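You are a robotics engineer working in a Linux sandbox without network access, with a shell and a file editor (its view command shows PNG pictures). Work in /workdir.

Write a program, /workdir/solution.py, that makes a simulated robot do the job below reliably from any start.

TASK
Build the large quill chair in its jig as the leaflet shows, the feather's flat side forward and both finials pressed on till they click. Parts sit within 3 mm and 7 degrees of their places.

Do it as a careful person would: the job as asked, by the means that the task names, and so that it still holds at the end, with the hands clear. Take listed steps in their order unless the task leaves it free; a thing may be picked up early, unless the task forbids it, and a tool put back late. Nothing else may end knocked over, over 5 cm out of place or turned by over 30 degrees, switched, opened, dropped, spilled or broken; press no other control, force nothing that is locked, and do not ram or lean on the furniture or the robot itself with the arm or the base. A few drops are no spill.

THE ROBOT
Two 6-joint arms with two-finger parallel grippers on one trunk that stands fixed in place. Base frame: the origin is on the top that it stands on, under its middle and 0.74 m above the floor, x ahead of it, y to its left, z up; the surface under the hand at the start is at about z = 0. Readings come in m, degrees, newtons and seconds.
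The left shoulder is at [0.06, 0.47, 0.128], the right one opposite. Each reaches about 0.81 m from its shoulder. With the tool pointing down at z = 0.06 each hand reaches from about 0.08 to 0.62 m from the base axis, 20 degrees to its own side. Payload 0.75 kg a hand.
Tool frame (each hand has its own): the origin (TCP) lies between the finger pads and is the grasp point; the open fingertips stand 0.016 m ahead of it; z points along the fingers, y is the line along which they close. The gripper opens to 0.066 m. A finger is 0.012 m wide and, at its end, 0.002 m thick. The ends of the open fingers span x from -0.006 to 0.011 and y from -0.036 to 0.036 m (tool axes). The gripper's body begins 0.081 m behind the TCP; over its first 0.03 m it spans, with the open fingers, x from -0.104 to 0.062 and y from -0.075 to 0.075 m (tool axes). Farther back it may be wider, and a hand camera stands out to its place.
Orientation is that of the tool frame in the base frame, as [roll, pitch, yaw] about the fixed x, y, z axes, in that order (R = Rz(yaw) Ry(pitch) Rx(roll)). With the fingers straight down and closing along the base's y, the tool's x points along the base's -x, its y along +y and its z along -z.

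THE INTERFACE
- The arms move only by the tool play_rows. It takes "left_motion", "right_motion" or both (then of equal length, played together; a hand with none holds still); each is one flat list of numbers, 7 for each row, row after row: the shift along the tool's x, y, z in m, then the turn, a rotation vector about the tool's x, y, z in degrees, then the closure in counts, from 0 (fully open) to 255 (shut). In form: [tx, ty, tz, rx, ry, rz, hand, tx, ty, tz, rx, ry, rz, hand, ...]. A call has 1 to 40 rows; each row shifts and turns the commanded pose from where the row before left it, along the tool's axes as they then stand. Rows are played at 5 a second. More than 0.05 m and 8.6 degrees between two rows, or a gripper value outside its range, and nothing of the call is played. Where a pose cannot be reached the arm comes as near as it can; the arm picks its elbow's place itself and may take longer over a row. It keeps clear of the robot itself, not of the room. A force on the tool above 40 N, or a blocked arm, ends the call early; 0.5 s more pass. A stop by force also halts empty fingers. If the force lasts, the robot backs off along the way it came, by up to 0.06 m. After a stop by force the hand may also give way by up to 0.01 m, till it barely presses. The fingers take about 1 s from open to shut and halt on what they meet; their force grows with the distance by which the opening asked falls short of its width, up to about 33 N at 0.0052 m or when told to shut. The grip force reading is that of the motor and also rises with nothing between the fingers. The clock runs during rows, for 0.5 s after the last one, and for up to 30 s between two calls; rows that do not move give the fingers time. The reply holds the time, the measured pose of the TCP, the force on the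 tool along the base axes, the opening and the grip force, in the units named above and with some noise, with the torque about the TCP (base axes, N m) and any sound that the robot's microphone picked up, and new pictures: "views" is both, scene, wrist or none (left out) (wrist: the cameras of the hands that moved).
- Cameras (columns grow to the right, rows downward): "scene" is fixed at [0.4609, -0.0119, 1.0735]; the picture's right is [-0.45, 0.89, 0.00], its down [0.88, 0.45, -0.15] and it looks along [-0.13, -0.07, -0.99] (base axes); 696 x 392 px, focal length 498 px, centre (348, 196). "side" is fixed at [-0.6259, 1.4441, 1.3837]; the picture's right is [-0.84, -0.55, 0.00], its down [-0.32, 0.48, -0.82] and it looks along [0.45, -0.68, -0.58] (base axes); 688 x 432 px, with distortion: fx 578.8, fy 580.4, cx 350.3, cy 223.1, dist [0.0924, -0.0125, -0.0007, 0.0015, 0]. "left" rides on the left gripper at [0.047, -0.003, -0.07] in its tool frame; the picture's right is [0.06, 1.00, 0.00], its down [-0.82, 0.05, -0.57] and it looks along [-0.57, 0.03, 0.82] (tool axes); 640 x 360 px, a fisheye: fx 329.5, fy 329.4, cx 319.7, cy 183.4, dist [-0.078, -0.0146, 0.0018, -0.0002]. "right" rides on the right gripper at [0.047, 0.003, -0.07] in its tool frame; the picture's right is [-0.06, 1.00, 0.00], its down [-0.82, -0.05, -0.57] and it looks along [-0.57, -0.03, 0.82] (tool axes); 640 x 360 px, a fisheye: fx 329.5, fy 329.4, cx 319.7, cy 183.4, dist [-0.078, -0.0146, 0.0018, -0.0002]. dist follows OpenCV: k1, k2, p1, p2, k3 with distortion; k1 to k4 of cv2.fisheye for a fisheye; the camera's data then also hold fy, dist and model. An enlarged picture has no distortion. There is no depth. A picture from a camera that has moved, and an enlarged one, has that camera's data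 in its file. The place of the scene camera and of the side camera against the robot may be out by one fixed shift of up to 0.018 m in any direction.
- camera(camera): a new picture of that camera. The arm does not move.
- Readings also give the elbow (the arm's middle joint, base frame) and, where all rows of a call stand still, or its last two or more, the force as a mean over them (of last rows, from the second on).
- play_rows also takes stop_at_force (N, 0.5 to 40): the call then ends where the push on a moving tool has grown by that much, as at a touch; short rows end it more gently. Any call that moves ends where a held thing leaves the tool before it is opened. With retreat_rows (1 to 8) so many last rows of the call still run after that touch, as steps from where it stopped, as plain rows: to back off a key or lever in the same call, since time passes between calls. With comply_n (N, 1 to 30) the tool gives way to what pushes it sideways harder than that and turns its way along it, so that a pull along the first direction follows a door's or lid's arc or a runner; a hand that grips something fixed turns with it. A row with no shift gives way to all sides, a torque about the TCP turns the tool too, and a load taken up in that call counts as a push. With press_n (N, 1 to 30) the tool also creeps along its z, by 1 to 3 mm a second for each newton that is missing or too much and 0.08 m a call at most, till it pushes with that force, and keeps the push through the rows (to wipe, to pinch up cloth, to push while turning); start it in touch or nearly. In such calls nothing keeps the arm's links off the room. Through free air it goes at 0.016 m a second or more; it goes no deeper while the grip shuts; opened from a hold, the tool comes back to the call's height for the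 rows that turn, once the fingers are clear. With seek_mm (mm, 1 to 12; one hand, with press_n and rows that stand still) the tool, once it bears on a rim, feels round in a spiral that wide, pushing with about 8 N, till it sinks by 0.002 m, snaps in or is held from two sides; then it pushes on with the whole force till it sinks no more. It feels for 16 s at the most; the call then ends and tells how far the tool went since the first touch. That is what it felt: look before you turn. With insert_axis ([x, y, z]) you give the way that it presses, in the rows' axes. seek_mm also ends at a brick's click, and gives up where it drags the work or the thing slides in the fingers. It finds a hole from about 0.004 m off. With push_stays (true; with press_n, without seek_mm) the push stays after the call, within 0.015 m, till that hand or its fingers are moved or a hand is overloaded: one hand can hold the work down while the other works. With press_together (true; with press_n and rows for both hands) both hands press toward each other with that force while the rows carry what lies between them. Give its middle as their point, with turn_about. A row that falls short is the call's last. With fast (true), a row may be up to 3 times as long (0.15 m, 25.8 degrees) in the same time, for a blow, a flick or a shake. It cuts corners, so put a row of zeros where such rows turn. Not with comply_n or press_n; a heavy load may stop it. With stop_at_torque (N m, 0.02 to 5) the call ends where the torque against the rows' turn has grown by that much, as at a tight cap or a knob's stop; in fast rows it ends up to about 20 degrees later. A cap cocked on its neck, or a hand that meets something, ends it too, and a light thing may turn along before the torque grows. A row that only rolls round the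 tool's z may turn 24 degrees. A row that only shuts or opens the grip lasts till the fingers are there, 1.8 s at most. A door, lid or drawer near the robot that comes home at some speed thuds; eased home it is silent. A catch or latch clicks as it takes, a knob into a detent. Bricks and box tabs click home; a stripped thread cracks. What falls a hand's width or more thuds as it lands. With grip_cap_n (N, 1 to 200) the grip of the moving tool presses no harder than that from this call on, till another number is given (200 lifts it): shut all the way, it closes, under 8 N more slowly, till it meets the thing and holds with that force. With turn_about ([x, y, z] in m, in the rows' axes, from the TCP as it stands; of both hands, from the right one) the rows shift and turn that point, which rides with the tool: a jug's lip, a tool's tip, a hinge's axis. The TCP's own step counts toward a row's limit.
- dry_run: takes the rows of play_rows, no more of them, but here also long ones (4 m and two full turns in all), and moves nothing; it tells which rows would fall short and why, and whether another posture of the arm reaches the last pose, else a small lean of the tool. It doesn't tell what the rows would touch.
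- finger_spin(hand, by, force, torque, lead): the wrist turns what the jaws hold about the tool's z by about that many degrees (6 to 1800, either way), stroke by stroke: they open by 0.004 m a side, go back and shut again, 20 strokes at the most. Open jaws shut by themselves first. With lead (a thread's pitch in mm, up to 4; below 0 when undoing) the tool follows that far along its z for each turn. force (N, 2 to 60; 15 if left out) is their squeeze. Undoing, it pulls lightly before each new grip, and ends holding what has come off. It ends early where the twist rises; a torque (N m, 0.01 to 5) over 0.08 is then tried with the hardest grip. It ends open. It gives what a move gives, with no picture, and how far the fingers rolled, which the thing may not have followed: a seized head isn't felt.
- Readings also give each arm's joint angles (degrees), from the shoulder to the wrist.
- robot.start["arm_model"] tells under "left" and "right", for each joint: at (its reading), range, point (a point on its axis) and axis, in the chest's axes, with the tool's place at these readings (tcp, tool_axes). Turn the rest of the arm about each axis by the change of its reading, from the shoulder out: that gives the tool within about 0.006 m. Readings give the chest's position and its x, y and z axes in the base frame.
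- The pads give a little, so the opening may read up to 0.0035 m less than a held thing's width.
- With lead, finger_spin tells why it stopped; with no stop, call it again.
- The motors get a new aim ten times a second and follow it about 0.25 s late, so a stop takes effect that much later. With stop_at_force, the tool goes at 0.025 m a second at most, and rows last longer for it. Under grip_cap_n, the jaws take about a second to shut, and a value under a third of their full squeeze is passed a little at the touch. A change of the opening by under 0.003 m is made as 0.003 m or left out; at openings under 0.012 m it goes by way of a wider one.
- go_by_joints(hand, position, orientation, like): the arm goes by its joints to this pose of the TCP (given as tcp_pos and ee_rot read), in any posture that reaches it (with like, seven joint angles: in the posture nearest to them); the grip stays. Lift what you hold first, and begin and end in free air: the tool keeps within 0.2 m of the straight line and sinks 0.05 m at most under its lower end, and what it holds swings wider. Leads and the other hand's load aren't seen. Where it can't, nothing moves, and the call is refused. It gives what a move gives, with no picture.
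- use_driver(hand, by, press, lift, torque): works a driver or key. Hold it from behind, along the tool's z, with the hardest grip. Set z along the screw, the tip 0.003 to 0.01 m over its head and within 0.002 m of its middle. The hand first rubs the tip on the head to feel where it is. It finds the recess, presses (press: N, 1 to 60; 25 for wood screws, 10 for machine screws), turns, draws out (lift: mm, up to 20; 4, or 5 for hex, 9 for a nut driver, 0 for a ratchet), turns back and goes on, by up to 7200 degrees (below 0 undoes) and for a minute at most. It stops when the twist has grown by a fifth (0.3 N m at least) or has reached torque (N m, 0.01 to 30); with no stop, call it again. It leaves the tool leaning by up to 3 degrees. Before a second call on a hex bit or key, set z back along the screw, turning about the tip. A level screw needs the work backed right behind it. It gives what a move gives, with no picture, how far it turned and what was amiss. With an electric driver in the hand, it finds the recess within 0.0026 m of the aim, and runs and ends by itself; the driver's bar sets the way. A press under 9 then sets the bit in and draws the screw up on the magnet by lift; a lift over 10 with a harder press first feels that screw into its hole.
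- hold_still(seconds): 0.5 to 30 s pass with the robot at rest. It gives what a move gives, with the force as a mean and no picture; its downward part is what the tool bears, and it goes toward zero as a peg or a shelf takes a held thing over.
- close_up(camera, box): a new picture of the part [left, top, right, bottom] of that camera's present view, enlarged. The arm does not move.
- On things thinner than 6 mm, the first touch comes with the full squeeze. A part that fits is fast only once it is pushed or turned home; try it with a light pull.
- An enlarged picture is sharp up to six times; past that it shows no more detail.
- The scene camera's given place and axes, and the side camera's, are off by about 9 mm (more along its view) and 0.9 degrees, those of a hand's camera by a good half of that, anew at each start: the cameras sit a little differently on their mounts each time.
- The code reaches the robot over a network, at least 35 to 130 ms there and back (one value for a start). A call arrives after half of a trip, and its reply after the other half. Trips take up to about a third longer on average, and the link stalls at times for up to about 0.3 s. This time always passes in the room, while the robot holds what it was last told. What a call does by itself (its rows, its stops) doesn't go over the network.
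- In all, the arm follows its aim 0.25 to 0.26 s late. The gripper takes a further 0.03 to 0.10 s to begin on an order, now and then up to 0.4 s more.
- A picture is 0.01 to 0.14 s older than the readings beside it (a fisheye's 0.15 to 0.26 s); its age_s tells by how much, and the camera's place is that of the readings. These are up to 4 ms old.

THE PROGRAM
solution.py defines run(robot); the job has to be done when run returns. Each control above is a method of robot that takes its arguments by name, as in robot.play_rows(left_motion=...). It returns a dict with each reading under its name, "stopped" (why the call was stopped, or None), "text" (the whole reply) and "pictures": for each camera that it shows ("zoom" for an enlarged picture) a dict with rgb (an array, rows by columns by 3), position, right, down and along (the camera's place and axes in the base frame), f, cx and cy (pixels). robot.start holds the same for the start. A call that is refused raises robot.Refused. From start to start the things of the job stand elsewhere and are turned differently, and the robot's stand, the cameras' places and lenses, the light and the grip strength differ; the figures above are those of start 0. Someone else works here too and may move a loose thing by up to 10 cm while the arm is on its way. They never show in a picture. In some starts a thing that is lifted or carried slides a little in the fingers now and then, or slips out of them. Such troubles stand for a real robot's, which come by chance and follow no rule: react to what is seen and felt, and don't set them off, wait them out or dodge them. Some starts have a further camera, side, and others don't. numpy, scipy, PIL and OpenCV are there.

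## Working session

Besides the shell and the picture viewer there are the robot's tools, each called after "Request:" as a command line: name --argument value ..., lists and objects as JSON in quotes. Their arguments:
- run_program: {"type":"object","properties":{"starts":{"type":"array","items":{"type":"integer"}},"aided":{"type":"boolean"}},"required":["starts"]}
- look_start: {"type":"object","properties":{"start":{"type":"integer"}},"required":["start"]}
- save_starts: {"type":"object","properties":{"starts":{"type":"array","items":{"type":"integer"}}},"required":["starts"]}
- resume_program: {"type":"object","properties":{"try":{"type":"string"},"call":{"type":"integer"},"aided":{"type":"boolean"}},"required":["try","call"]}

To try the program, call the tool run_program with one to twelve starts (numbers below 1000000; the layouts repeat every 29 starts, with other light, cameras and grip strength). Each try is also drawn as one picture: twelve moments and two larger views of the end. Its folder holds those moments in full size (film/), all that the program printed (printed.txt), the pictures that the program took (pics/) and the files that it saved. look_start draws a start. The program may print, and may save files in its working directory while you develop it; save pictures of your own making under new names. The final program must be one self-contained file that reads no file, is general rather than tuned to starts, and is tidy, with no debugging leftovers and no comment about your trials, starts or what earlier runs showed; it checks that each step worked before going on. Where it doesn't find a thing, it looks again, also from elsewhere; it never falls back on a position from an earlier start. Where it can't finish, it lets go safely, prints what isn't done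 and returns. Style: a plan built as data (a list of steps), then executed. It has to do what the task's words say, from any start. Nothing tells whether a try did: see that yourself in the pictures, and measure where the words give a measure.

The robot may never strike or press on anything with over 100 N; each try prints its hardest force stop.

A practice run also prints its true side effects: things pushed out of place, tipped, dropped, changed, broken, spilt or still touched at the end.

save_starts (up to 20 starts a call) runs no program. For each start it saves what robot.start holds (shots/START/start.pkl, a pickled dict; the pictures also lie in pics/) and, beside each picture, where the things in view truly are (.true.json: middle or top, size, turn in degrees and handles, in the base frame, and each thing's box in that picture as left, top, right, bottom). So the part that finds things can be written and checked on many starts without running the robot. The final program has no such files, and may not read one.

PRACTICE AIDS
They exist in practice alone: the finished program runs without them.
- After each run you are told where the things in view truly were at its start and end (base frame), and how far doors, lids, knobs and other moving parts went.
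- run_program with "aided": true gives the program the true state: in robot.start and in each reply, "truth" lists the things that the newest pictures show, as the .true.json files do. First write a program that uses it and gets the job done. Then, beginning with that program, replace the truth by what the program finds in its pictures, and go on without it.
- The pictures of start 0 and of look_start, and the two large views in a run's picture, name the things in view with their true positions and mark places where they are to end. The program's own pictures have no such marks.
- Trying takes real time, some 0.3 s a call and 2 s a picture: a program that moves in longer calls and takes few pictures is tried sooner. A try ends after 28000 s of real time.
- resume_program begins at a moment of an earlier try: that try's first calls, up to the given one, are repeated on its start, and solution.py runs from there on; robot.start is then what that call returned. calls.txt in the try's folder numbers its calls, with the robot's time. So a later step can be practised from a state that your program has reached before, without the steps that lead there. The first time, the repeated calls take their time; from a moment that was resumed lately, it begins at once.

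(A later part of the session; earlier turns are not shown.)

```bash
cd /workdir/dev; cat p5_bench.py
```

```text
# ---------------------------------------------------------------- the bench: what is where

# Where each hand's camera looks at first: x, y on its own side, distance, turn and lean.
SURVEY = [(0, 130, 300, 20, 0), (-40, 320, 280, 0, -20), (-60, 390, 300, 20, -20), (130, 320, 280, -15, -20),
          (90, 60, 280, 20, -15), (-20, 130, 190, -30, 25), (0, 180, 200, 60, 5)]


def find_mat(pictures):
    """The mat's pose in the robot's base frame, roughly, from the green area in the pictures."""
    cell = 5.0
    ground = grid(np.arange(0, 800, cell), np.arange(-750, 750, cell), [MAT])
    votes = np.zeros(len(ground), np.float32)
    for picture in pictures:
        view = View(picture)
        uv = view.project(apply(inv(view.given), ground))
        r, g, b = sample(view.smooth, uv[:, None])[:, 0].T + 4
        bright = view.inside(uv) & (r + g + b > np.median(view.grey))
        votes += bright * ((g > 1.06 * r) * (g < 1.75 * r) * 1.0 - 0.6 * (r > 1.15 * g) * (g > 1.2 * b))
    best = (-np.inf,)
    for yaw in np.arange(-20, 21, 1.0) * DEG:
        x, y, _ = np.abs(grid(*[np.arange(-90, 91) * cell] * 2, [0]) @ rot(Z, yaw)).T
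        sheet = ((x < 160) & (y < 400)).reshape(181, 181).astype(np.float32)
        score = cv2.filter2D(votes.reshape(160, 300), -1, sheet, borderType=cv2.BORDER_CONSTANT).ravel()
        score[np.abs(ground[:, 1]) > 300] = -np.inf
        best = max(best, (score.max(), yaw, score.argmax()))
    return flat(*ground[best[2], :2], 0, best[1])


def pointing(point, heading=0.0, lean=0.0):
    """A tool pose whose fingers lean from straight down toward a heading, the camera below them."""
    return pose(point, rot(Z, heading) @ rot(Y, -lean) @ np.diag([-1.0, 1, -1]))


@functools.lru_cache(None)
def hand_balls(width):
    """Balls (centres and radii, in the tool's frame) that cover the hand with a margin."""
    balls = []
    for back in (0, 3, 6, 10, 14, 19, 24, 30, 36, 43, 50, 57, 64):
        a, b, c, d = np.array(finger_section(back))
        ring = np.vstack([np.linspace(a, c, 3 + back // 12), np.linspace(b, d, 3 + back // 12)])
        balls += [np.c_[side, np.full(len(ring), 0.8 + 0.06 * back)] for side in both_fingers(ring, width)]
    for xs, ys, zs, radius in (((-28, -14, 0, 14, 28), np.linspace(-68, 68, 11), (-88, -104), 13),
                               ((-97, -80, -63, -46), (-21, -7, 7, 21), (-88, -104), 13),
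                               ((-85, -55), (0,), (-125,), 30), ((48,), (-8, 8), (-72, -90), 19),
                               ((0,), (0,), (-140, -170, -200), 45)):
        points = grid(xs, ys, zs)
        balls.append(np.c_[points, np.full(len(points), radius)])
    for side in both_fingers(grid((-18, 1, 20), (14, 28), (-55, -70)), width):
        balls.append(np.c_[side, np.full(len(side), 11)])
    return np.vstack(balls)


def hands_apart(*hands):
    """The least distance between two hands, each given by its tool's pose and its opening."""
    a, b = (np.c_[apply(tool, balls[:, :3]), balls[:, 3]]
            for tool, balls in ((tool, hand_balls(2 * round(width / 2))) for tool, width in hands))
    return (cdist(a[:, :3], b[:, :3]) - a[:, 3:] - b[:, 3]).min()


class Bench:
    """The arms, the believed poses of all things, and looking and travelling among them."""

    SLACK = spread((0.1, 0.1, 0.03), 0.2)

    def __init__(self, robot):
        self.robot = robot
        self.arms = [Arm(robot, "left"), Arm(robot, "right")]
        self.mat = Body("mat", board_shape(), np.eye(4))
        self.room = Body("room", room_shape(), np.eye(4))
        self.jig = Part("jig", flat(-35, 0, MAT), spread((1.5, 1.5, 0.05), (0.05, 0.05, 1)))
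        racked = ([("leg", 95, y, MAT) for y in (300, 252, 204, 156)]
                  + [("post", 105, -156, 13), ("post", 105, -268, 13), ("feather", 105, -212, 13)])
        self.parts = [Part(kind, flat(*at), spread(0.3, 0.5)) for kind, *at in racked]
        self.album = []
        self.parts += [Part(kind) for kind in ("stretcher", "seat", "pad", "rail", "crest", "finial", "finial")]

    def standing(self):
        """The parts whose places are known and which no hand holds."""
        return [p for p in [self.jig] + self.parts if p.pose is not None and not p.rides]

    def other(self, arm):
        return self.arms[arm is self.arms[0]]

    # ------------------------------------------------------------ moving among things

    def clearance(self, arm, tool, width, load=None, ignore=()):
        """The least distance from the hand, its forearm and a load's points (tool's frame) to anything else."""
        balls = np.vstack([hand_balls(2 * round(width / 2)), arm.forearm(tool)])
        if load is not None:
            balls = np.vstack([balls, np.c_[load, np.ones(len(load))]])
        points, radii = apply(tool, balls[:, :3]), balls[:, 3]
        some = slice(None, None, 2 if points[:, 2].min() > 60 else 1)
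        least = (self.room.shape.gap(points[some]) - radii[some]).min()
        low = points[:, 2] - radii < 60
        if low.any():
            least = min(least, (self.mat.shape.gap(points[low]) - radii[low]).min())
        for part in self.standing():
            near = np.linalg.norm(points - part.centre(), axis=1) - radii < part.radius + min(least, 30)
            if near.any() and part not in ignore:
                least = min(least, (part.shape.gap(apply(inv(part.pose), points[near])) - radii[near]).min())
        return least

    def way(self, arm, goal, margin, guesses):
        """Joint angles that lead to the goal with a margin from everything (less near the ends), or None."""
        load = apply(arm.eye @ arm.held.pose, arm.held.hull) if arm.held else None
        other = self.other(arm).tool(), self.other(arm).width

        def room_at(q):
            tool = arm.tool(q)
            room = min(self.clearance(arm, tool, arm.width, load), arm.off_body(q) + margin)
            if norm((tool - other[0])[:3, 3]) < 550:
                room = min(room, hands_apart((tool, arm.width), other) - 25)
            return tool[:3, 3], room

        def clear(a, b):
            count = 2 + int(np.abs(b - a) @ (550, 550, 450, 200, 220, 80) / min(14, margin + 2))
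            for q in np.linspace(a, b, count)[np.argsort(np.abs(np.linspace(-1, 1, count)))]:
                at, room = room_at(q)
                if room < min([margin] + [r - 1.5 + 0.2 * max(0, norm(at - p) - 35) for p, r in ends]):
                    return False
            return True

        def ways_out(q):
            tool = arm.tool(q)
            ways = [arm.reach(lifted(tool, up)) for up in (50, 110, 190)] + [arm.reach(backed(tool, 70))]
            ways += [q - np.array([0, up, 0, 0, -up, 0]) * DEG for up in (12, 25, 40)]
            ways += list(q + RANDOM.normal((0, -22, 5, 0, 10, 0), (8, 10, 14, 10, 14, 10), (guesses, 6)) * DEG)
            return [q] + [w for w in ways if arm.allows(w) and clear(q, w)][:9]

        ends = [room_at(arm.q), room_at(goal)]
        if clear(arm.q, goal):
            return [goal]
        pairs = list(itertools.product(ways_out(arm.q), ways_out(goal)))
        pairs.sort(key=lambda p: norm(p[0] - arm.q) + norm(p[1] - p[0]) + norm(goal - p[1]))
        tucked = np.array([(arm.q[0] + goal[0]) / 2, -0.45, 1.7, 0, 1.3, (arm.q[5] + goal[5]) / 2])
        for way in [[a, b] for a, b in pairs] + [[a, tucked, b] for a, b in pairs]:
            if all(clear(u, v) for u, v in zip(way, way[1:])):
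                return way + [goal]
        return None

    def travel(self, arm, goal):
        """Go to the goal's joint angles by a clear way; the tighter it is, the slower."""
        if not arm.allows(goal):
            raise Trouble(f"the {arm.hand} arm does not reach")
        for margin, guesses, pace in ((16, 0, 30), (16, 25, 30), (9, 25, 14), (5, 25, 7)):
            way = self.way(arm, goal, margin, guesses)
            if way:
                return arm.follow(way, pace)
        raise Trouble(f"no clear way for the {arm.hand} arm")

    def rest_pose(self, arm):
        return arm.solve(pointing(arm.shoulder * (1, 0.95, 0) + (210, 0, 270), -0.1 * arm.side))

    def make_way(self, arm):
        """Send the other arm back to its own side."""
        other = self.other(arm)
        if np.abs(other.q - self.rest_pose(other)).max() > 0.1:
            self.travel(other, self.rest_pose(other))

    def park(self):
        for arm in self.arms:
            try:
                if arm.sights:
                    self.travel(arm, self.rest_pose(arm))
            except Trouble as trouble:
                print(f"Not parked: {trouble}.")

    def gaze(self, arm, point, distance, turn=0.0, lean=0.0):
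        """Bring the camera to look at a point from a distance, near the given turn and lean; False if it can't."""
        out = apply(arm.stand, arm.shoulder)
        heading = np.arctan2(point[1] - out[1], point[0] - out[0]) + turn * DEG
        changes = sorted(grid((0, 25, -25, 50, -50, 90, -90), (0, 10, -10, 20, 30, 45), (0, 40, 90)),
                         key=lambda c: np.abs(c) @ (0.5, 1, 0.7))
        for more_turn, more_lean, back in changes:
            tool = pointing((0, 0, 0), heading + more_turn * DEG, (lean + more_lean) * DEG)
            camera = tool @ arm.eye
            tool[:3, 3] = point - camera[:3, 3] - (distance + back) * camera[:3, :3] @ unit((0, -0.22, 1))
            q = arm.reach(tool)
            if arm.allows(q) and strain(q) < 3 and self.clearance(arm, tool, 66) > 12:
                self.make_way(arm)
                self.travel(arm, q)
                if arm.closure:
                    arm.grip(66)
                return True
        return False

    # ------------------------------------------------------------ looking

    def shoot(self, arm, spots=()):
        """A wide picture and enlarged ones of spots (point, radius)."""
        pictures = [arm.picture()]
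        for point, radius in spots:
            c = apply(inv(arm.camera()), point)
            if c[2] > 20:
                pictures.append(arm.picture(c, int(np.clip(700 * radius / norm(c), 100, 260))))
        views = [View(picture) for picture in pictures]
        for view in views:
            block_fingers(view, arm.eye, arm.width)
        return views

    def look(self, arm, spots=(), doubted=(), touching=False):
        """Take pictures and learn from them where the hand is."""
        for _ in range(2):
            views = self.shoot(arm, spots)
            if self.register(arm, views, doubted, touching):
                break
        return views

    def in_sight(self, view, arm):
        things = []
        for part in self.standing():
            c = apply(inv(view.pose), part.centre())
            if c[2] > -part.radius and np.abs(c[:2]).max() < 0.8 * c[2] + 1.3 * part.radius:
                things.append(part)
        return [self.mat] + things + ([arm.held] if arm.held else [])

    def register(self, arm, views, doubted=(), touching=False):
        """Fit the camera and all things in sight but the doubted ones; learn the arm's errors from it."""
        view = views[0]
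        q = arm.solve(view.given @ inv(arm.mount))
        view.pose, j = arm.predict(q, True)
        view.cov = 2 * (j @ arm.error_cov @ j.T + arm.MISFIT) + touching * spread(2, 0.5)
        bodies = self.in_sight(view, arm)
        used = [b for b in bodies if b not in doubted and not b.rides]
        lost = len(arm.sights) < 5
        if lost:
            view.pose = self.lock_on(view, bodies, used, 0.1 if arm.sights else 0.3)
        guess, info = view.pose, np.linalg.inv(view.cov)
        before = [(part, part.pose, part.cov) for part in used[1:]]
        for part in used[1:]:
            part.cov = part.cov + self.SLACK
        fit(views, bodies, used, used[1:], (14, 9, 6, 4, 3, 2) if touching else (9, 6, 4, 3, 2))
        for part, place, cov in before:
            if part.seen < 15 or part.share() < 0.45:
                part.pose, part.cov = place, cov
        seen, matched = (sum(getattr(b, k) for b in used) for k in ("seen", "matched"))
        if matched > (0.62 if lost else 0.4) * seen + 20:
            if not touching:
                arm.learn(q, view.pose, np.linalg.inv(view.cov) - info, info @ to_twist(inv(guess) @ view.pose))
                arm.last_sight = (q, to_twist(inv(arm.predict(q)) @ view.pose))
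            return True
        for view in views:
            view.pose = arm.camera(q)
        return False

    def lock_on(self, view, bodies, used, angle):
        """The camera's pose while the arm's errors are still little known."""
        cov, best = view.cov, (0, view.pose)
        for shift in ((0, 0, 0), (0, 0, 0), (25, 0, 0), (-25, 0, 0), (0, 25, 0), (0, -25, 0)):
            view.pose = best[1] @ pose(shift)
            for place in [view.pose] + swivel(view, bodies, used, angle):
                view.pose, view.cov = place, spread(25, 4)
                fit([view], bodies, used, [], (14, 11, 8, 5, 3))
                share = sum(b.matched for b in used) / (sum(b.seen for b in used) + 50)
                best = max(best, (share, view.pose), key=lambda b: b[0])
            if best[0] > 0.72:
                break
            angle = 0.12
        view.cov = cov
        return best[1]

    def measure(self, arm, views, part, starts, cov, reach=6):
        """Fit a part from each of several starting poses, the camera fixed, and keep the best fit. Edges are sought
        within the reach (pixels) of the first pose and a little farther from the others."""
        view, results = views[0], []
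        place, certainty = view.pose, view.cov
        bodies = [b for b in self.in_sight(view, arm) if b is not part] + [part]
        for k, start in enumerate(starts):
            part.pose, part.cov, view.cov = start, cov, spread(0.01, 0.002)
            fit(views, bodies, [part], [part], [r for r in (9, 6, 4, 3, 2) if r <= reach + 3 * (k > 0)])
            merit = part.matched - 0.35 * part.seen + 3 * (k == 0)
            results.append((merit, part.pose, part.cov, part.seen, part.matched))
            view.pose = place
        view.cov = certainty
        _, part.pose, part.cov, part.seen, part.matched = max(results, key=lambda r: r[0])
        return part.share()

    def refine(self, arm, views, part, start, cov):
        """Measure a resting part from a starting pose; a poor fit may cling to a shadow, so others are tried."""
        share = self.measure(arm, views, part, [start], cov, 9)
        if share < 0.72:
            middle, steps = pose(part.centre()), np.arange(-4, 4.1, 0.5)
            moves = middle @ from_twists(grid(steps, steps, [0], [0], [0], 0.7 * steps / part.radius)) @ inv(middle)
            share = self.measure(arm, views, part, self.likely(arm, views[-1], part, moves, 1), cov, 3)
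        return share

    def likely(self, arm, view, part, moves, apart):
        """The part's pose, and those few of the moved poses that suit the picture best."""
        bodies = [b for b in self.in_sight(view, arm) if b is not part] + [part]
        p, t, _, _ = view.edges(part, bodies, 5)
        if len(p) < 8:
            return [part.pose]
        places = moves @ part.pose
        thin = slice(None, None, len(p) // 150 + 1)
        scores = rate(view, p[thin], t[thin], places if part.rides else inv(view.pose) @ places, 2)
        where = (places @ np.c_[part.hull[[0, len(part.hull) // 2, -1]], np.ones(3)].T).reshape(len(places), -1)
        return [part.pose] + [places[k] for k in peaks(scores, where, apart, 3)]

    # ------------------------------------------------------------ finding loose parts

    def likeness(self, arm, view, part):
        """How much each pixel has the part's colour; the mat serves as the measure for the light."""
        r, g, b = cv2.split(np.log(cv2.blur(view.smooth, (3, 3)) + 4))
        tones = cv2.merge([r - g, g - b, (r + g + b) / 3])
        c = apply(inv(view.pose), grid(np.arange(-150, 151, 6.0), np.arange(-390, 391, 6.0), [MAT]))
        u, v = view.project(c[view.inside(view.project(c)) & (c[:, 2] > 20)]).astype(int).T
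        mat = tones[v, u][view.blocked[v, u] == 0]
        if len(mat) > 500 or len(mat) > 50 and arm.white is None:
            arm.white = np.median(mat[mat[:, 0] <= np.percentile(mat[:, 0], 50)], 0)
        *looks, leeway = part.colour
        tones = np.minimum(tones - arm.white, (np.inf, BRASS[0][1], np.inf))
        like = np.max([np.exp(-0.5 * (((tones - tone) / leeway) ** 2).sum(2)) for tone in looks], 0)
        taken = view.blocked.copy()
        solids = [grid(*box.T) for box in self.mat.shape.boxes[1:3]]
        solids += [apply(p.pose, p.hull) for p in self.in_sight(view, arm)[1:] if p is not part and not p.rides]
        for points in solids:
            taken |= view.silhouette(apply(inv(view.pose), points))
        return np.where(taken, np.minimum(like, 0.2), like).astype(np.float32)

    def ground(self, part):
        """Points on which a loose part may lie."""
        ground = grid(np.arange(-300, 270, 3.0), np.arange(-560, 560, 3.0), [0])
        ground[(np.abs(ground[:, :2]) < (160, 400)).all(1), 2] = MAT
        ground = ground[self.room.shape.gap(ground + (0, 0, 14)) > -4]
        if part.name in ("stretcher", "seat", "rail", "crest"):
            battens = Shape()
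            battens.boxes = self.mat.shape.boxes[3:]
            ground[battens.gap(ground) < 36, 2] = 16
        for other in self.standing():
            if other is not part:
                near = np.flatnonzero(np.linalg.norm(ground - other.centre(), axis=1) < other.radius + 30)
                taken = other.shape.gap(apply(inv(other.pose), ground[near] + (0, 0, 7))) < 6
                ground = np.delete(ground, near[taken], 0)
        return ground

    def spot(self, arm, views, part, ground):
        """Search the pictures of one look for a loose part; returns how well the best place fits, and that place."""
        view = views[0]
        like, to_cam, found = self.likeness(arm, view, part), inv(view.pose), []
        padded = np.pad(like, 1, constant_values=0.2)

        def colour(points):
            u, v = np.moveaxis(np.clip(view.project(apply(to_cam, points)) + 1.5, 0, view.size + 1).astype(int), -1, 0)
            return padded[v, u].mean(-1)

        c = apply(to_cam, ground)
        ground = ground[view.inside(view.project(c), 5) & (c[:, 2] < 480) & (c[:, 2] > 30)]
        period = 2 * np.pi / (part.turns if part.turns < 24 else 1)
        for yaw in np.linspace(0, period, int(period * max(part.radius, 14) / 5), endpoint=False):
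            lying = flat(0, 0, 0, yaw) @ part.rest
            cores, spots = apply(lying, part.cores), ground
            for count, least in ((4, 0.2), (24, 0.35)):
                spots = spots[colour(spots[:, None] + cores[:count]) > least]
            if not len(spots):
                continue
            places = np.tile(lying, (len(spots), 1, 1))
            places[:, :3, 3] += spots
            for count, keep in ((24, 100), (140, 5)):
                eye = inv(to_cam @ places[0])[:3, 3]
                p, t, _, start, ok = part.shape.outline(eye)
                thin = np.flatnonzero(ok)[::len(p) // (2 * count) + 1]
                thin = thin[~part.shape.hides(start[thin], eye)]
                scores = rate(view, p[thin], t[thin], to_cam @ places, 3)
                scores += 0.15 * colour(part.cores @ places[:, :3, :3].transpose(0, 2, 1) + places[:, None, :3, 3])
                order = np.argsort(-scores)[:keep]
                places, scores = places[order], scores[order]
            found += zip(scores, places)
        if not found:
            return 0, None

        def judge(place):
            if part.name in LYING:
                below = ground[np.linalg.norm((ground - apply(place, part.middle))[:, :2], axis=1).argmin(), 2]
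                place = lifted(place, below + part.rest[2, 3] - place[2, 3])
            else:
                self.measure(arm, views, part, [place], spread((4, 4, 0.3), (0.3, 0.3, 6)), 9)
                place = part.pose
            share = self.measure(arm, views, part, [place], self.lying_doubt(part), 9)
            points = apply(to_cam @ part.pose, part.hull)
            inner, size = view.silhouette(points), max(1, int(1.5 * view.f / max(points[:, 2].mean(), 30)))
            ring = cv2.dilate(inner, np.ones((6 * size + 1,) * 2)) > cv2.dilate(inner, np.ones((2 * size + 1,) * 2))
            contrast = colour(apply(part.pose, part.cores)) - 0.8 * like[ring].sum() / (ring.sum() + 1)
            share *= 0.7 if part.name not in LYING and lean_of(part.pose) > 13 * DEG else 1
            return share * (1 - view.covered(points)) * min(1.0, 2 * max(contrast, 0)) ** 0.5, part.pose

        scores, places = np.array([f[0] for f in found]), np.array([f[1] for f in found])
        where, known = places[:, :3, :3] @ part.middle + places[:, :3, 3], (part.pose, part.cov)
        best = max((judge(places[k]) for k in peaks(scores, where, 8, 3)), key=lambda b: b[0])
        if best[0] > 0.2:
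            middle, count = pose(apply(best[1], part.middle)), {"seat": 4, "finial": 8}.get(part.name, 1)
            turned = [middle @ flat(0, 0, 0, 2 * np.pi * k / count) @ inv(middle) for k in range(count)]
            best = max([best] + [judge(judge(turn @ best[1])[1]) for turn in turned], key=lambda b: b[0])
        part.pose, part.cov = known
        return best

    def lying_doubt(self, part):
        if part is self.jig:
            return spread((4, 4, 0.05), (0.05, 0.05, 6))
        return spread((0.4, 4, 4), (12, 2, 0.1)) if part.name in LYING else spread((4, 4, 4), (4, 4, 6))

    def survey(self):
        """Find the mat, learn each arm's errors and look over the kit."""
        for arm in self.arms:
            arm.jump(self.rest_pose(arm))
        overviews = [self.robot.camera(camera="scene")["pictures"]["scene"]]
        for arm in self.arms:
            pictures = []
            for y, turn in ((300, 0.6), (230, -0.5)):
                arm.follow([arm.solve(pointing((270, y * arm.side, 290), turn * arm.side, -0.2))])
                pictures.append(arm.picture())
            overviews += pictures
            arm.eye, share = sight_fingers([View(p) for p in pictures], arm.mount, arm.width)
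            if share < 0.4:
                raise Trouble(f"the {arm.hand} camera does not make out the fingers")
        stand = inv(find_mat(overviews))
        for arm in self.arms:
            arm.stand = stand
        for arm in self.arms:
            self.scan(arm, 0)
            if len(arm.sights) < 4:
                raise Trouble(f"the {arm.hand} camera does not make out the mat")

    def scan(self, arm, shift):
        """Look over the arm's side of the bench and put the pictures in the album."""
        failed = []
        for x, y, distance, turn, lean in SURVEY:
            point = np.array([x - 60 * shift, (y + 70 * shift) * arm.side, MAT])
            if self.gaze(arm, point, distance, (turn + 35 * shift) * arm.side, lean):
                view, = self.shoot(arm)
                if self.register(arm, [view]):
                    self.album.append((arm, view.picture, view.pose))
                else:
                    failed.append(view)
        self.album += [(arm, view.picture, view.pose) for view in failed if self.register(arm, [view])]


def strain(q):
    """How awkward a posture is."""
    elbow, roll, pitch, spin = q[2:] / DEG
    return ((roll / 70) ** 2 + (spin / 130) ** 2 + (max(0, 72 - elbow) / 22) ** 2 + (max(0, elbow - 140) / 25) ** 2
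            + (max(0, 32 - pitch) / 14) ** 2 + (max(0, pitch - 105) / 14) ** 2)
```

```bash
cd /workdir/dev; sed -n 1,345p p6_job.py
```

```text
# ---------------------------------------------------------------- handling parts

PAD = np.array([2.8, 0, 8])
ATTEMPTS = 8
AJAR, EDGE = 6, np.array([-14.5, 0, -18])  # The opening of fingers that only push, and their point that does.
Grasp = collections.namedtuple("Grasp", "arm hold width approach opening twin short cost")
Grasp.__doc__ = """An arm; its tool's pose in the part's frame and the width between the fingers, once shut and on the
way in; the twin of the goal that the part goes to; how far short of it the fingers let go; how awkward it all is."""
Bearing = collections.namedtuple("Bearing", "tool way cost")
Bearing.__doc__ = """How a hand holds the chair down: its tool's pose, the way out and how awkward it is."""
# Ways in where room is tight: the hand comes askew (closing squares the part) or less wide open (mm to spare).
KNACKS = [(np.eye(3), 13), (np.eye(3), 7)] + [
    (rot(axis, side * angle * DEG), spare) for axis, angle, spare in ((Y, 8, 10), (X, 8, 10), (Z, 20, 14), (Z, 45, 22))
    for side in (1, -1)]


def settled(place):
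    """A pose made upright if it leans by less than pictures can tell."""
    return flat(*place[:3, 3], yaw_of(place)) if lean_of(place) < 1.8 * DEG else place


def clear_bearings(bearings, top, bottom, margin):
    """Those of the bearings that keep a margin from a hand which goes down from top to bottom."""
    for bearing in bearings:
        pairs = [(bearing.tool, bottom), (bearing.tool, lifted(top, 24))]
        pairs += [(tool, backed(bottom, 35)) for tool in bearing.way]
        if all(hands_apart((a, AJAR), (b, 35)) > margin for a, b in pairs):
            yield bearing


def grip_doubt(hold, shift, turn):
    """The covariance of a part's pose from deviations along and about the gripping pads' axes."""
    j = carry(hold @ pose(PAD))
    return j @ spread(shift, turn) @ j.T


class Builder(Bench):
    """Finds, takes, fits and checks the parts."""

    def __init__(self, robot):
        super().__init__(robot)
        self.done, self.losses = {"jig": self.jig}, 0

    # ------------------------------------------------------------ finding

    def leaf_through(self, part, album):
        """The places at which the pictures seem to show a part, the likeliest first."""
        ground, found = self.ground(part), []
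        for arm, picture, place in album:
            view = View(picture, place)
            block_fingers(view, arm.eye, 66)
            found.append(self.spot(arm, [view], part, ground))
            if found[-1][0] > 0.88:
                break
        return [place for score, place in sorted(found, key=lambda f: -f[0]) if score > 0.42]

    def inspect(self, arm, views, part):
        """Make sure of a loose part's pose from close by; False if it is not about there."""
        if part.name in RODS and lean_of(part.pose) < 20 * DEG:
            return self.measure(arm, views, part, [part.pose], spread((0.5, 0.5, 3), 1.5), 9) > 0.5
        ground = self.ground(part)
        ground = ground[np.linalg.norm((ground - part.centre())[:, :2], axis=1) < 22]
        unmoved = self.measure(arm, views, part, [part.pose], self.lying_doubt(part), 9) ** 2, part.pose
        score, place = max(self.spot(arm, views, part, ground), unmoved, key=lambda f: f[0])
        if score > 0.5:
            self.refine(arm, views, part, place, self.lying_doubt(part))
        return score > 0.5

    def view_closely(self, part, turn=0):
        """Bring a camera near a part's believed place and look at it."""
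        at = part.centre()
        lean = 35 if at[2] > 45 else 0
        for arm in sorted(self.arms, key=lambda a: norm(apply(a.stand, a.shoulder) - at)):
            if not arm.held and self.gaze(arm, at, 125 + 1.2 * part.radius, turn * arm.side, lean):
                return arm, self.look(arm, [(at, part.radius + 12)], [part])
        raise Trouble(f"no camera gets near the {part.name}")

    def find(self, part):
        """Find a loose part: at its believed place, in the last picture, or by looking round again."""
        def places():
            if part.pose is not None:
                yield part.pose
            part.pose = None
            yield from self.leaf_through(part, self.album[-1:])[:1]
            for shift in (0, 1):
                self.album = []
                for arm in self.arms:
                    self.scan(arm, shift)
                yield from self.leaf_through(part, self.album)[:3]

        for place in places():
            part.pose, part.cov = place, self.lying_doubt(part)
            arm, views = self.view_closely(part)
            if self.inspect(arm, views, part):
                return
            self.album.append((arm, views[0].picture, views[0].pose))
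            part.pose = None
        raise Trouble(f"the {part.name} is not to be found")

    # ------------------------------------------------------------ choosing a grasp

    def seating(self, step, height):
        """The part's level pose when its underside is at that height of what it goes on."""
        things = {"mat": self.mat, **self.done}
        at = np.array([apply(settled(things[name].pose), (x, y, height)) for name, x, y in step.onto])
        own, middle = np.array(step.own, float), at.mean(0)
        yaw = wrap(yaw_of(things[step.onto[0][0]].pose), np.pi)
        if len(own) > 1:
            yaw = np.angle(np.sum((at - middle)[:, :2] @ (1, 1j) * (own @ (1, -1j))))
        return flat(*middle, yaw)

    def choose(self, part, mouth, home, knack=KNACKS[0], bearings=None):
        """The best way to take a part and bring it by way of the mouth (None: nowhere) to its home, or None.
        If bearings are given, it has to leave room for one of the other arm's, and had better not be level."""
        def approach(place, hold):
            grip = pose(apply(place @ hold, PAD))
            return grip @ pose(r=knack[0]) @ inv(grip) @ place @ hold

        def easiest(arm, place, hold, aim=np.matmul):
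            postures = [arm.solve(inv(arm.stand) @ aim(twin, hold)) for twin in part.twins(place)]
            costs = [strain(q) + 30 * (twin @ hold)[2, 1] ** 2 if arm.allows(q) else np.inf
                     for q, twin in zip(postures, part.twins(place))]
            return [(costs[k], k) for k in np.argsort(costs)[:7] if costs[k] < 14]

        @functools.lru_cache(None)
        def taking(k, twin):
            arm, hold, width = holds[k]
            tool = approach(part.twins(part.pose)[twin], hold)
            if not arm.reaches(tool, backed(tool, 35), lifted(tool, 30)):
                return np.inf
            room = self.clearance(arm, tool, width, ignore=[part])
            for back in (0, 10, 22, 35):
                if room > 0:
                    room = min(room, self.clearance(arm, backed(tool, back), min(66, width + knack[1])) - back / 15)
            return 2 * np.exp(-room / 2) if room > 0 else np.inf

        @functools.lru_cache(None)
        def fitting(k, twin):
            if mouth is None:
                return 0, 0
            arm, hold, width = holds[k]
            top, bottom = (part.twins(place)[twin] @ hold for place in (mouth, home))
            depth = norm(top[:3, 3] - bottom[:3, 3])
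            for short in np.arange(0, max(0.6 * depth, 3) if depth > 30 or part.name == "pad" else 1, 2 + depth // 25):
                tool = lifted(bottom, short)
                if not arm.reaches(tool, backed(tool, 35), lifted(top, 24)):
                    continue
                way = (tool, lifted(tool, (depth - short) / 2), lifted(top, 10), backed(tool, 15), backed(tool, 35))
                room = min(self.clearance(arm, t, min(66, width + 8), ignore=[part]) for t in way)
                if room > 0.5 and (not bearings or any(clear_bearings(bearings[self.other(arm)], top, bottom, 30))):
                    level = max(0, 120 - lean_of(top) / DEG) / 3 if bearings else 0
                    return 3 * np.exp(-room / 3) + short / 15 + level, short
            return np.inf, 0

        holds, options = [], []
        for arm, (point, angle, width, leans, drawback, *roll) in itertools.product(self.arms, part.handles):
            for lean in leans:
                hold = pointing(point, angle * DEG, lean * DEG) @ flat(0, 0, 0, sum(roll) * DEG)
                picks = easiest(arm, part.pose, hold @ pose(-PAD), approach)
                places = easiest(arm, mouth, hold @ pose(-PAD)) if picks and mouth is not None else [(0, 0)]
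                for deep in (8,) if part.name in RODS and lean_of(part.pose) < 1 else (8, 6, 4.5, 3.5):
                    shifted = hold @ pose(-PAD - (0, 0, 8 - deep))
                    foot = apply(inv(shifted @ arm.eye), (0, 0, 0))
                    blind = max(0, np.arctan2(abs(foot[1]), foot[2]) / DEG - 24) / 3 if part.turns == 24 else 0
                    holds.append((arm, shifted, width))
                    base = drawback + 0.25 * (8 - deep) + blind + (lean / 45) ** 2 + RANDOM.uniform(0, 3 * part.mishaps)
                    options += [(base + a + 1.5 * b, len(holds) - 1, i, j) for a, i in picks for b, j in places
                                if i == j or not part.mounted]
        best = (np.inf,)
        for base, k, i, j in sorted(options):
            if base > best[0]:
                break
            if taking(k, i) < np.inf:
                best = min(best, (base + taking(k, i) + fitting(k, j)[0], k, i, j))
        if best[0] == np.inf:
            return None
        cost, k, i, j = best
        arm, hold, width = holds[k]
        hold = part.twins(np.eye(4))[i] @ hold
        return Grasp(arm, hold, width, inv(part.pose) @ approach(part.pose, hold), min(66, width + knack[1]),
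                     (j - i) % part.turns, fitting(k, j)[1], cost)

    def route(self, step, part):
        """A grasp that takes the part home, or one and a place to lay it from where that is much easier."""
        mouth, home, bearings = self.seating(step, step.gates[0]), self.seating(step, step.home), self.bearings(step)
        lying, places = part.pose, list(itertools.islice(self.free_places(part), 30))

        @functools.lru_cache(None)
        def handy(k):
            part.pose = places[k]
            onward = self.choose(part, mouth, home, bearings=bearings)
            part.pose = lying
            return onward and onward.cost < 8

        for knack in KNACKS:
            direct = self.choose(part, mouth, home, knack, bearings)
            if direct and (direct.cost < 11 or part.name in RODS):
                return direct, None
            if not direct and not self.choose(part, None, None, knack):
                continue
            for k, place in enumerate(places):
                grasp = handy(k) and self.choose(part, lifted(place, 5), place, knack)
                if grasp and (not direct or grasp.cost < direct.cost + 2):
                    return grasp, part.twins(place)[grasp.twin]
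            if direct:
                return direct, None
        raise Trouble(f"there is no way to take the {part.name}")

    def free_places(self, part):
        """Poses in which a part could lie on the mat, clear of all else; those near the jig's front first."""
        spots = grid(np.arange(-135, 61, 32.5), np.arange(-360, 361, 30), [MAT])
        fixtures = Shape()
        fixtures.boxes = self.mat.shape.boxes[1:]
        others = [(fixtures, np.eye(4))] + [(p.shape, inv(p.pose)) for p in self.standing() if p is not part]
        turns = np.arange(0, 360 / (part.turns if part.turns < 24 else 1), 45) * DEG
        while len(spots):
            spot = spots[np.argmin(np.hypot(spots[:, 0] + 100, np.abs(spots[:, 1]) - 170))]
            places = [flat(*spot, turn) @ part.rest for turn in turns]
            places = [p for p in places if min(s.gap(apply(back @ p, part.hull)).min() for s, back in others) > 12]
            yield from places
            spots = spots[np.linalg.norm(spots - spot, axis=1) > (70 if places else 1)]

    # ------------------------------------------------------------ taking and laying down

    def grab(self, part, grasp):
        """Close the fingers on a part and measure how it sits in them."""
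        arm, hold = grasp.arm, grasp.hold
        self.make_way(arm)
        arm.grip(grasp.opening)
        self.travel(arm, arm.reach(backed(part.pose @ grasp.approach, 35)))
        views = self.look(arm, [(part.centre(), part.radius)], [part])
        believed = part.pose
        if self.refine(arm, views, part, part.pose, part.cov + spread((0.5, 0.5, 0.1), 1)) < 0.45:
            part.pose = believed
            raise Trouble(f"the {part.name} is not where it was")
        if part.turns == 24:
            m = believed[:3, :3].T @ part.pose[:3, :3]
            part.pose = part.pose @ flat(0, 0, 0, np.arctan2(m[0, 1] - m[1, 0], m[0, 0] + m[1, 1]))
        tool = part.pose @ grasp.approach
        arm.creep(backed(tool, 16) if part.name in RODS else lifted(tool, 16), 5)
        arm.settle(lifted(tool, 0.5), PAD, 1.4, 1.6)
        arm.grip(0)
        arm.play([arm.order] * 2)
        if not -5 < arm.width - grasp.width < 2.5:
            raise Trouble(f"the fingers close to {arm.width:.0f} mm on the {part.name}")
        views = self.look(arm, [(part.centre(), part.radius)], [part], touching=True)
        tool = views[0].pose @ inv(arm.eye)
        off = to_twist(inv(tool @ pose(PAD)) @ part.pose @ hold @ pose(PAD)) * (0, 1, 0, 1, 0, 1)
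        squared = tool @ pose(PAD) @ from_twist(-off) @ inv(tool @ pose(PAD)) @ part.pose
        self.measure(arm, views, part, [squared], grip_doubt(hold, (0.4, 1, 0.4), (1, 0.6, 1)), 9)
        part.anchor = part.pose = inv(views[0].pose) @ part.pose
        part.rides, part.mounted, arm.held = True, False, part

    def check_hold(self, arm, views):
        """Measure how the held part sits in the fingers: it may have slid between the pads, rolled or swung round."""
        part, pad, fits = arm.held, inv(arm.eye) @ pose(PAD), []
        far, near, rolls = np.arange(-12, 12.1), np.arange(-4, 4.1, 2), np.arange(-4, 5) * min(5 * DEG, 2 / part.radius)

        def moves(*ranges):
            return pad @ from_twists(grid(*ranges)) @ inv(pad)

        def searches():
            part.pose, swings = part.anchor, np.arange(-20, 21, 2) * DEG
            yield self.likely(arm, views[0], part, moves(far, [0], far, [0], swings, [0]), 2), (0.7, 1.5, 0.7)
            yield self.likely(arm, views[0], part, moves(near, [0], near, rolls, rolls, rolls), 2), 4
            if max(share for share, _ in fits) < 0.5:
                yield moves([0], [0], [0], [0], 4 * swings, [0]) @ part.anchor, (1, 5, 1)

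        for starts, turn in searches():
            share = self.measure(arm, views, part, starts, grip_doubt(inv(arm.eye @ part.anchor), 0.5, turn))
            fits.append((share, part.pose))
            if share > 0.66:
                break
        share, part.pose = max(fits, key=lambda f: f[0])
        if arm.width < 3 or share < 0.4:
            part.pose = part.anchor
            raise Trouble(f"the {part.name} is not seen in the fingers")
        if share > 0.55 and np.abs(apply(part.pose, part.hull) - apply(part.anchor, part.hull)).max() > 2.5:
            part.anchor = part.pose

    def let_go(self, arm, place):
        """Open the fingers and draw them back from the part, which is then believed to be at the place."""
        part, tool = arm.held, arm.tool()
        widths = [min(66, arm.width + spare) for spare in (22, 15, 9)]
        rooms = [min(self.clearance(arm, backed(tool, back), width) for back in (0, 12, 24, 35)) for width in widths]
        arm.grip(next(width for width, room in zip(widths, rooms) if room > min(5, rooms[-1] - 0.5)))
        arm.play([arm.order])
        part.pose, part.rides, arm.held = place, False, None
        self.back_off(arm)

    def back_off(self, arm):
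        tool = arm.tool()
        goals = (backed(tool, distance) for distance in (35, 20))
        arm.creep(next(filter(arm.reaches, goals), tool), 6, free=False)

    def lay_down(self, arm, place):
        part = arm.held
        self.travel(arm, arm.reach(lifted(place, 20) @ inv(arm.eye @ part.pose)))
        self.check_hold(arm, self.look(arm))
        for height in (9, 0):
            arm.creep(lifted(place, height) @ inv(arm.eye @ part.pose), free=height > 0)
        self.let_go(arm, place)

    def fetch(self, step, part):
        """Take a part so that it can be fitted; if it lies too awkwardly for that, lay it better first."""
        for _ in range(3):
            if part.name not in RODS or part.strayed:
                self.find(part)
            part.strayed = True
            grasp, place = self.route(step, part)
            part.origin = part.pose
            self.grab(part, grasp)
            grasp.arm.glide(lifted(grasp.arm.tool(), 30), pace=8, free=False)
            if place is None:
                return grasp
            self.lay_down(grasp.arm, place)
        raise Trouble(f"the {part.name} does not come to lie well")

    def regrip(self, step, part):
        """Take hold of a part that rests on the chair but is not home."""
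        mouth, home, bearings = self.seating(step, step.gates[0]), self.seating(step, step.home), self.bearings(step)
        for knack in KNACKS[:2]:
            grasp = self.choose(part, mouth, home, knack, bearings)
            if grasp:
                self.grab(part, grasp)
                return grasp
        raise Trouble(f"there is no way to take the {part.name} on the chair")

    # ------------------------------------------------------------ holding the chair down

    def bearings(self, step):
        """For each arm, the ways in which it can hold the chair down during a step; None if the step needs none.
        It bears with the fingers' edges, the tips turned a little up, since these are thin and dig in."""
        if not step.steadied:
            return None
        name, spot, _ = step.steadied
        point, found = apply(self.done[name].pose, spot), {arm: [] for arm in self.arms}
        for arm, turn in itertools.product(self.arms, range(-52, 53, 4)):
            out = point - apply(arm.stand, arm.shoulder)
            heading = np.arctan2(out[1], out[0]) + turn * DEG
            tool = pointing(point, heading, 74 * DEG) @ flat(0, 0, 0, np.pi) @ pose(-EDGE)
            way = [backed(lifted(tool, 18), back) for back in (0, 30, 60, 90)]
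            if arm.reaches(tool, *way):
                room = min(self.clearance(arm, t, AJAR) for t in way)
                if room > 8 and self.clearance(arm, tool, AJAR, ignore=[self.done[name]]) > 3:
```

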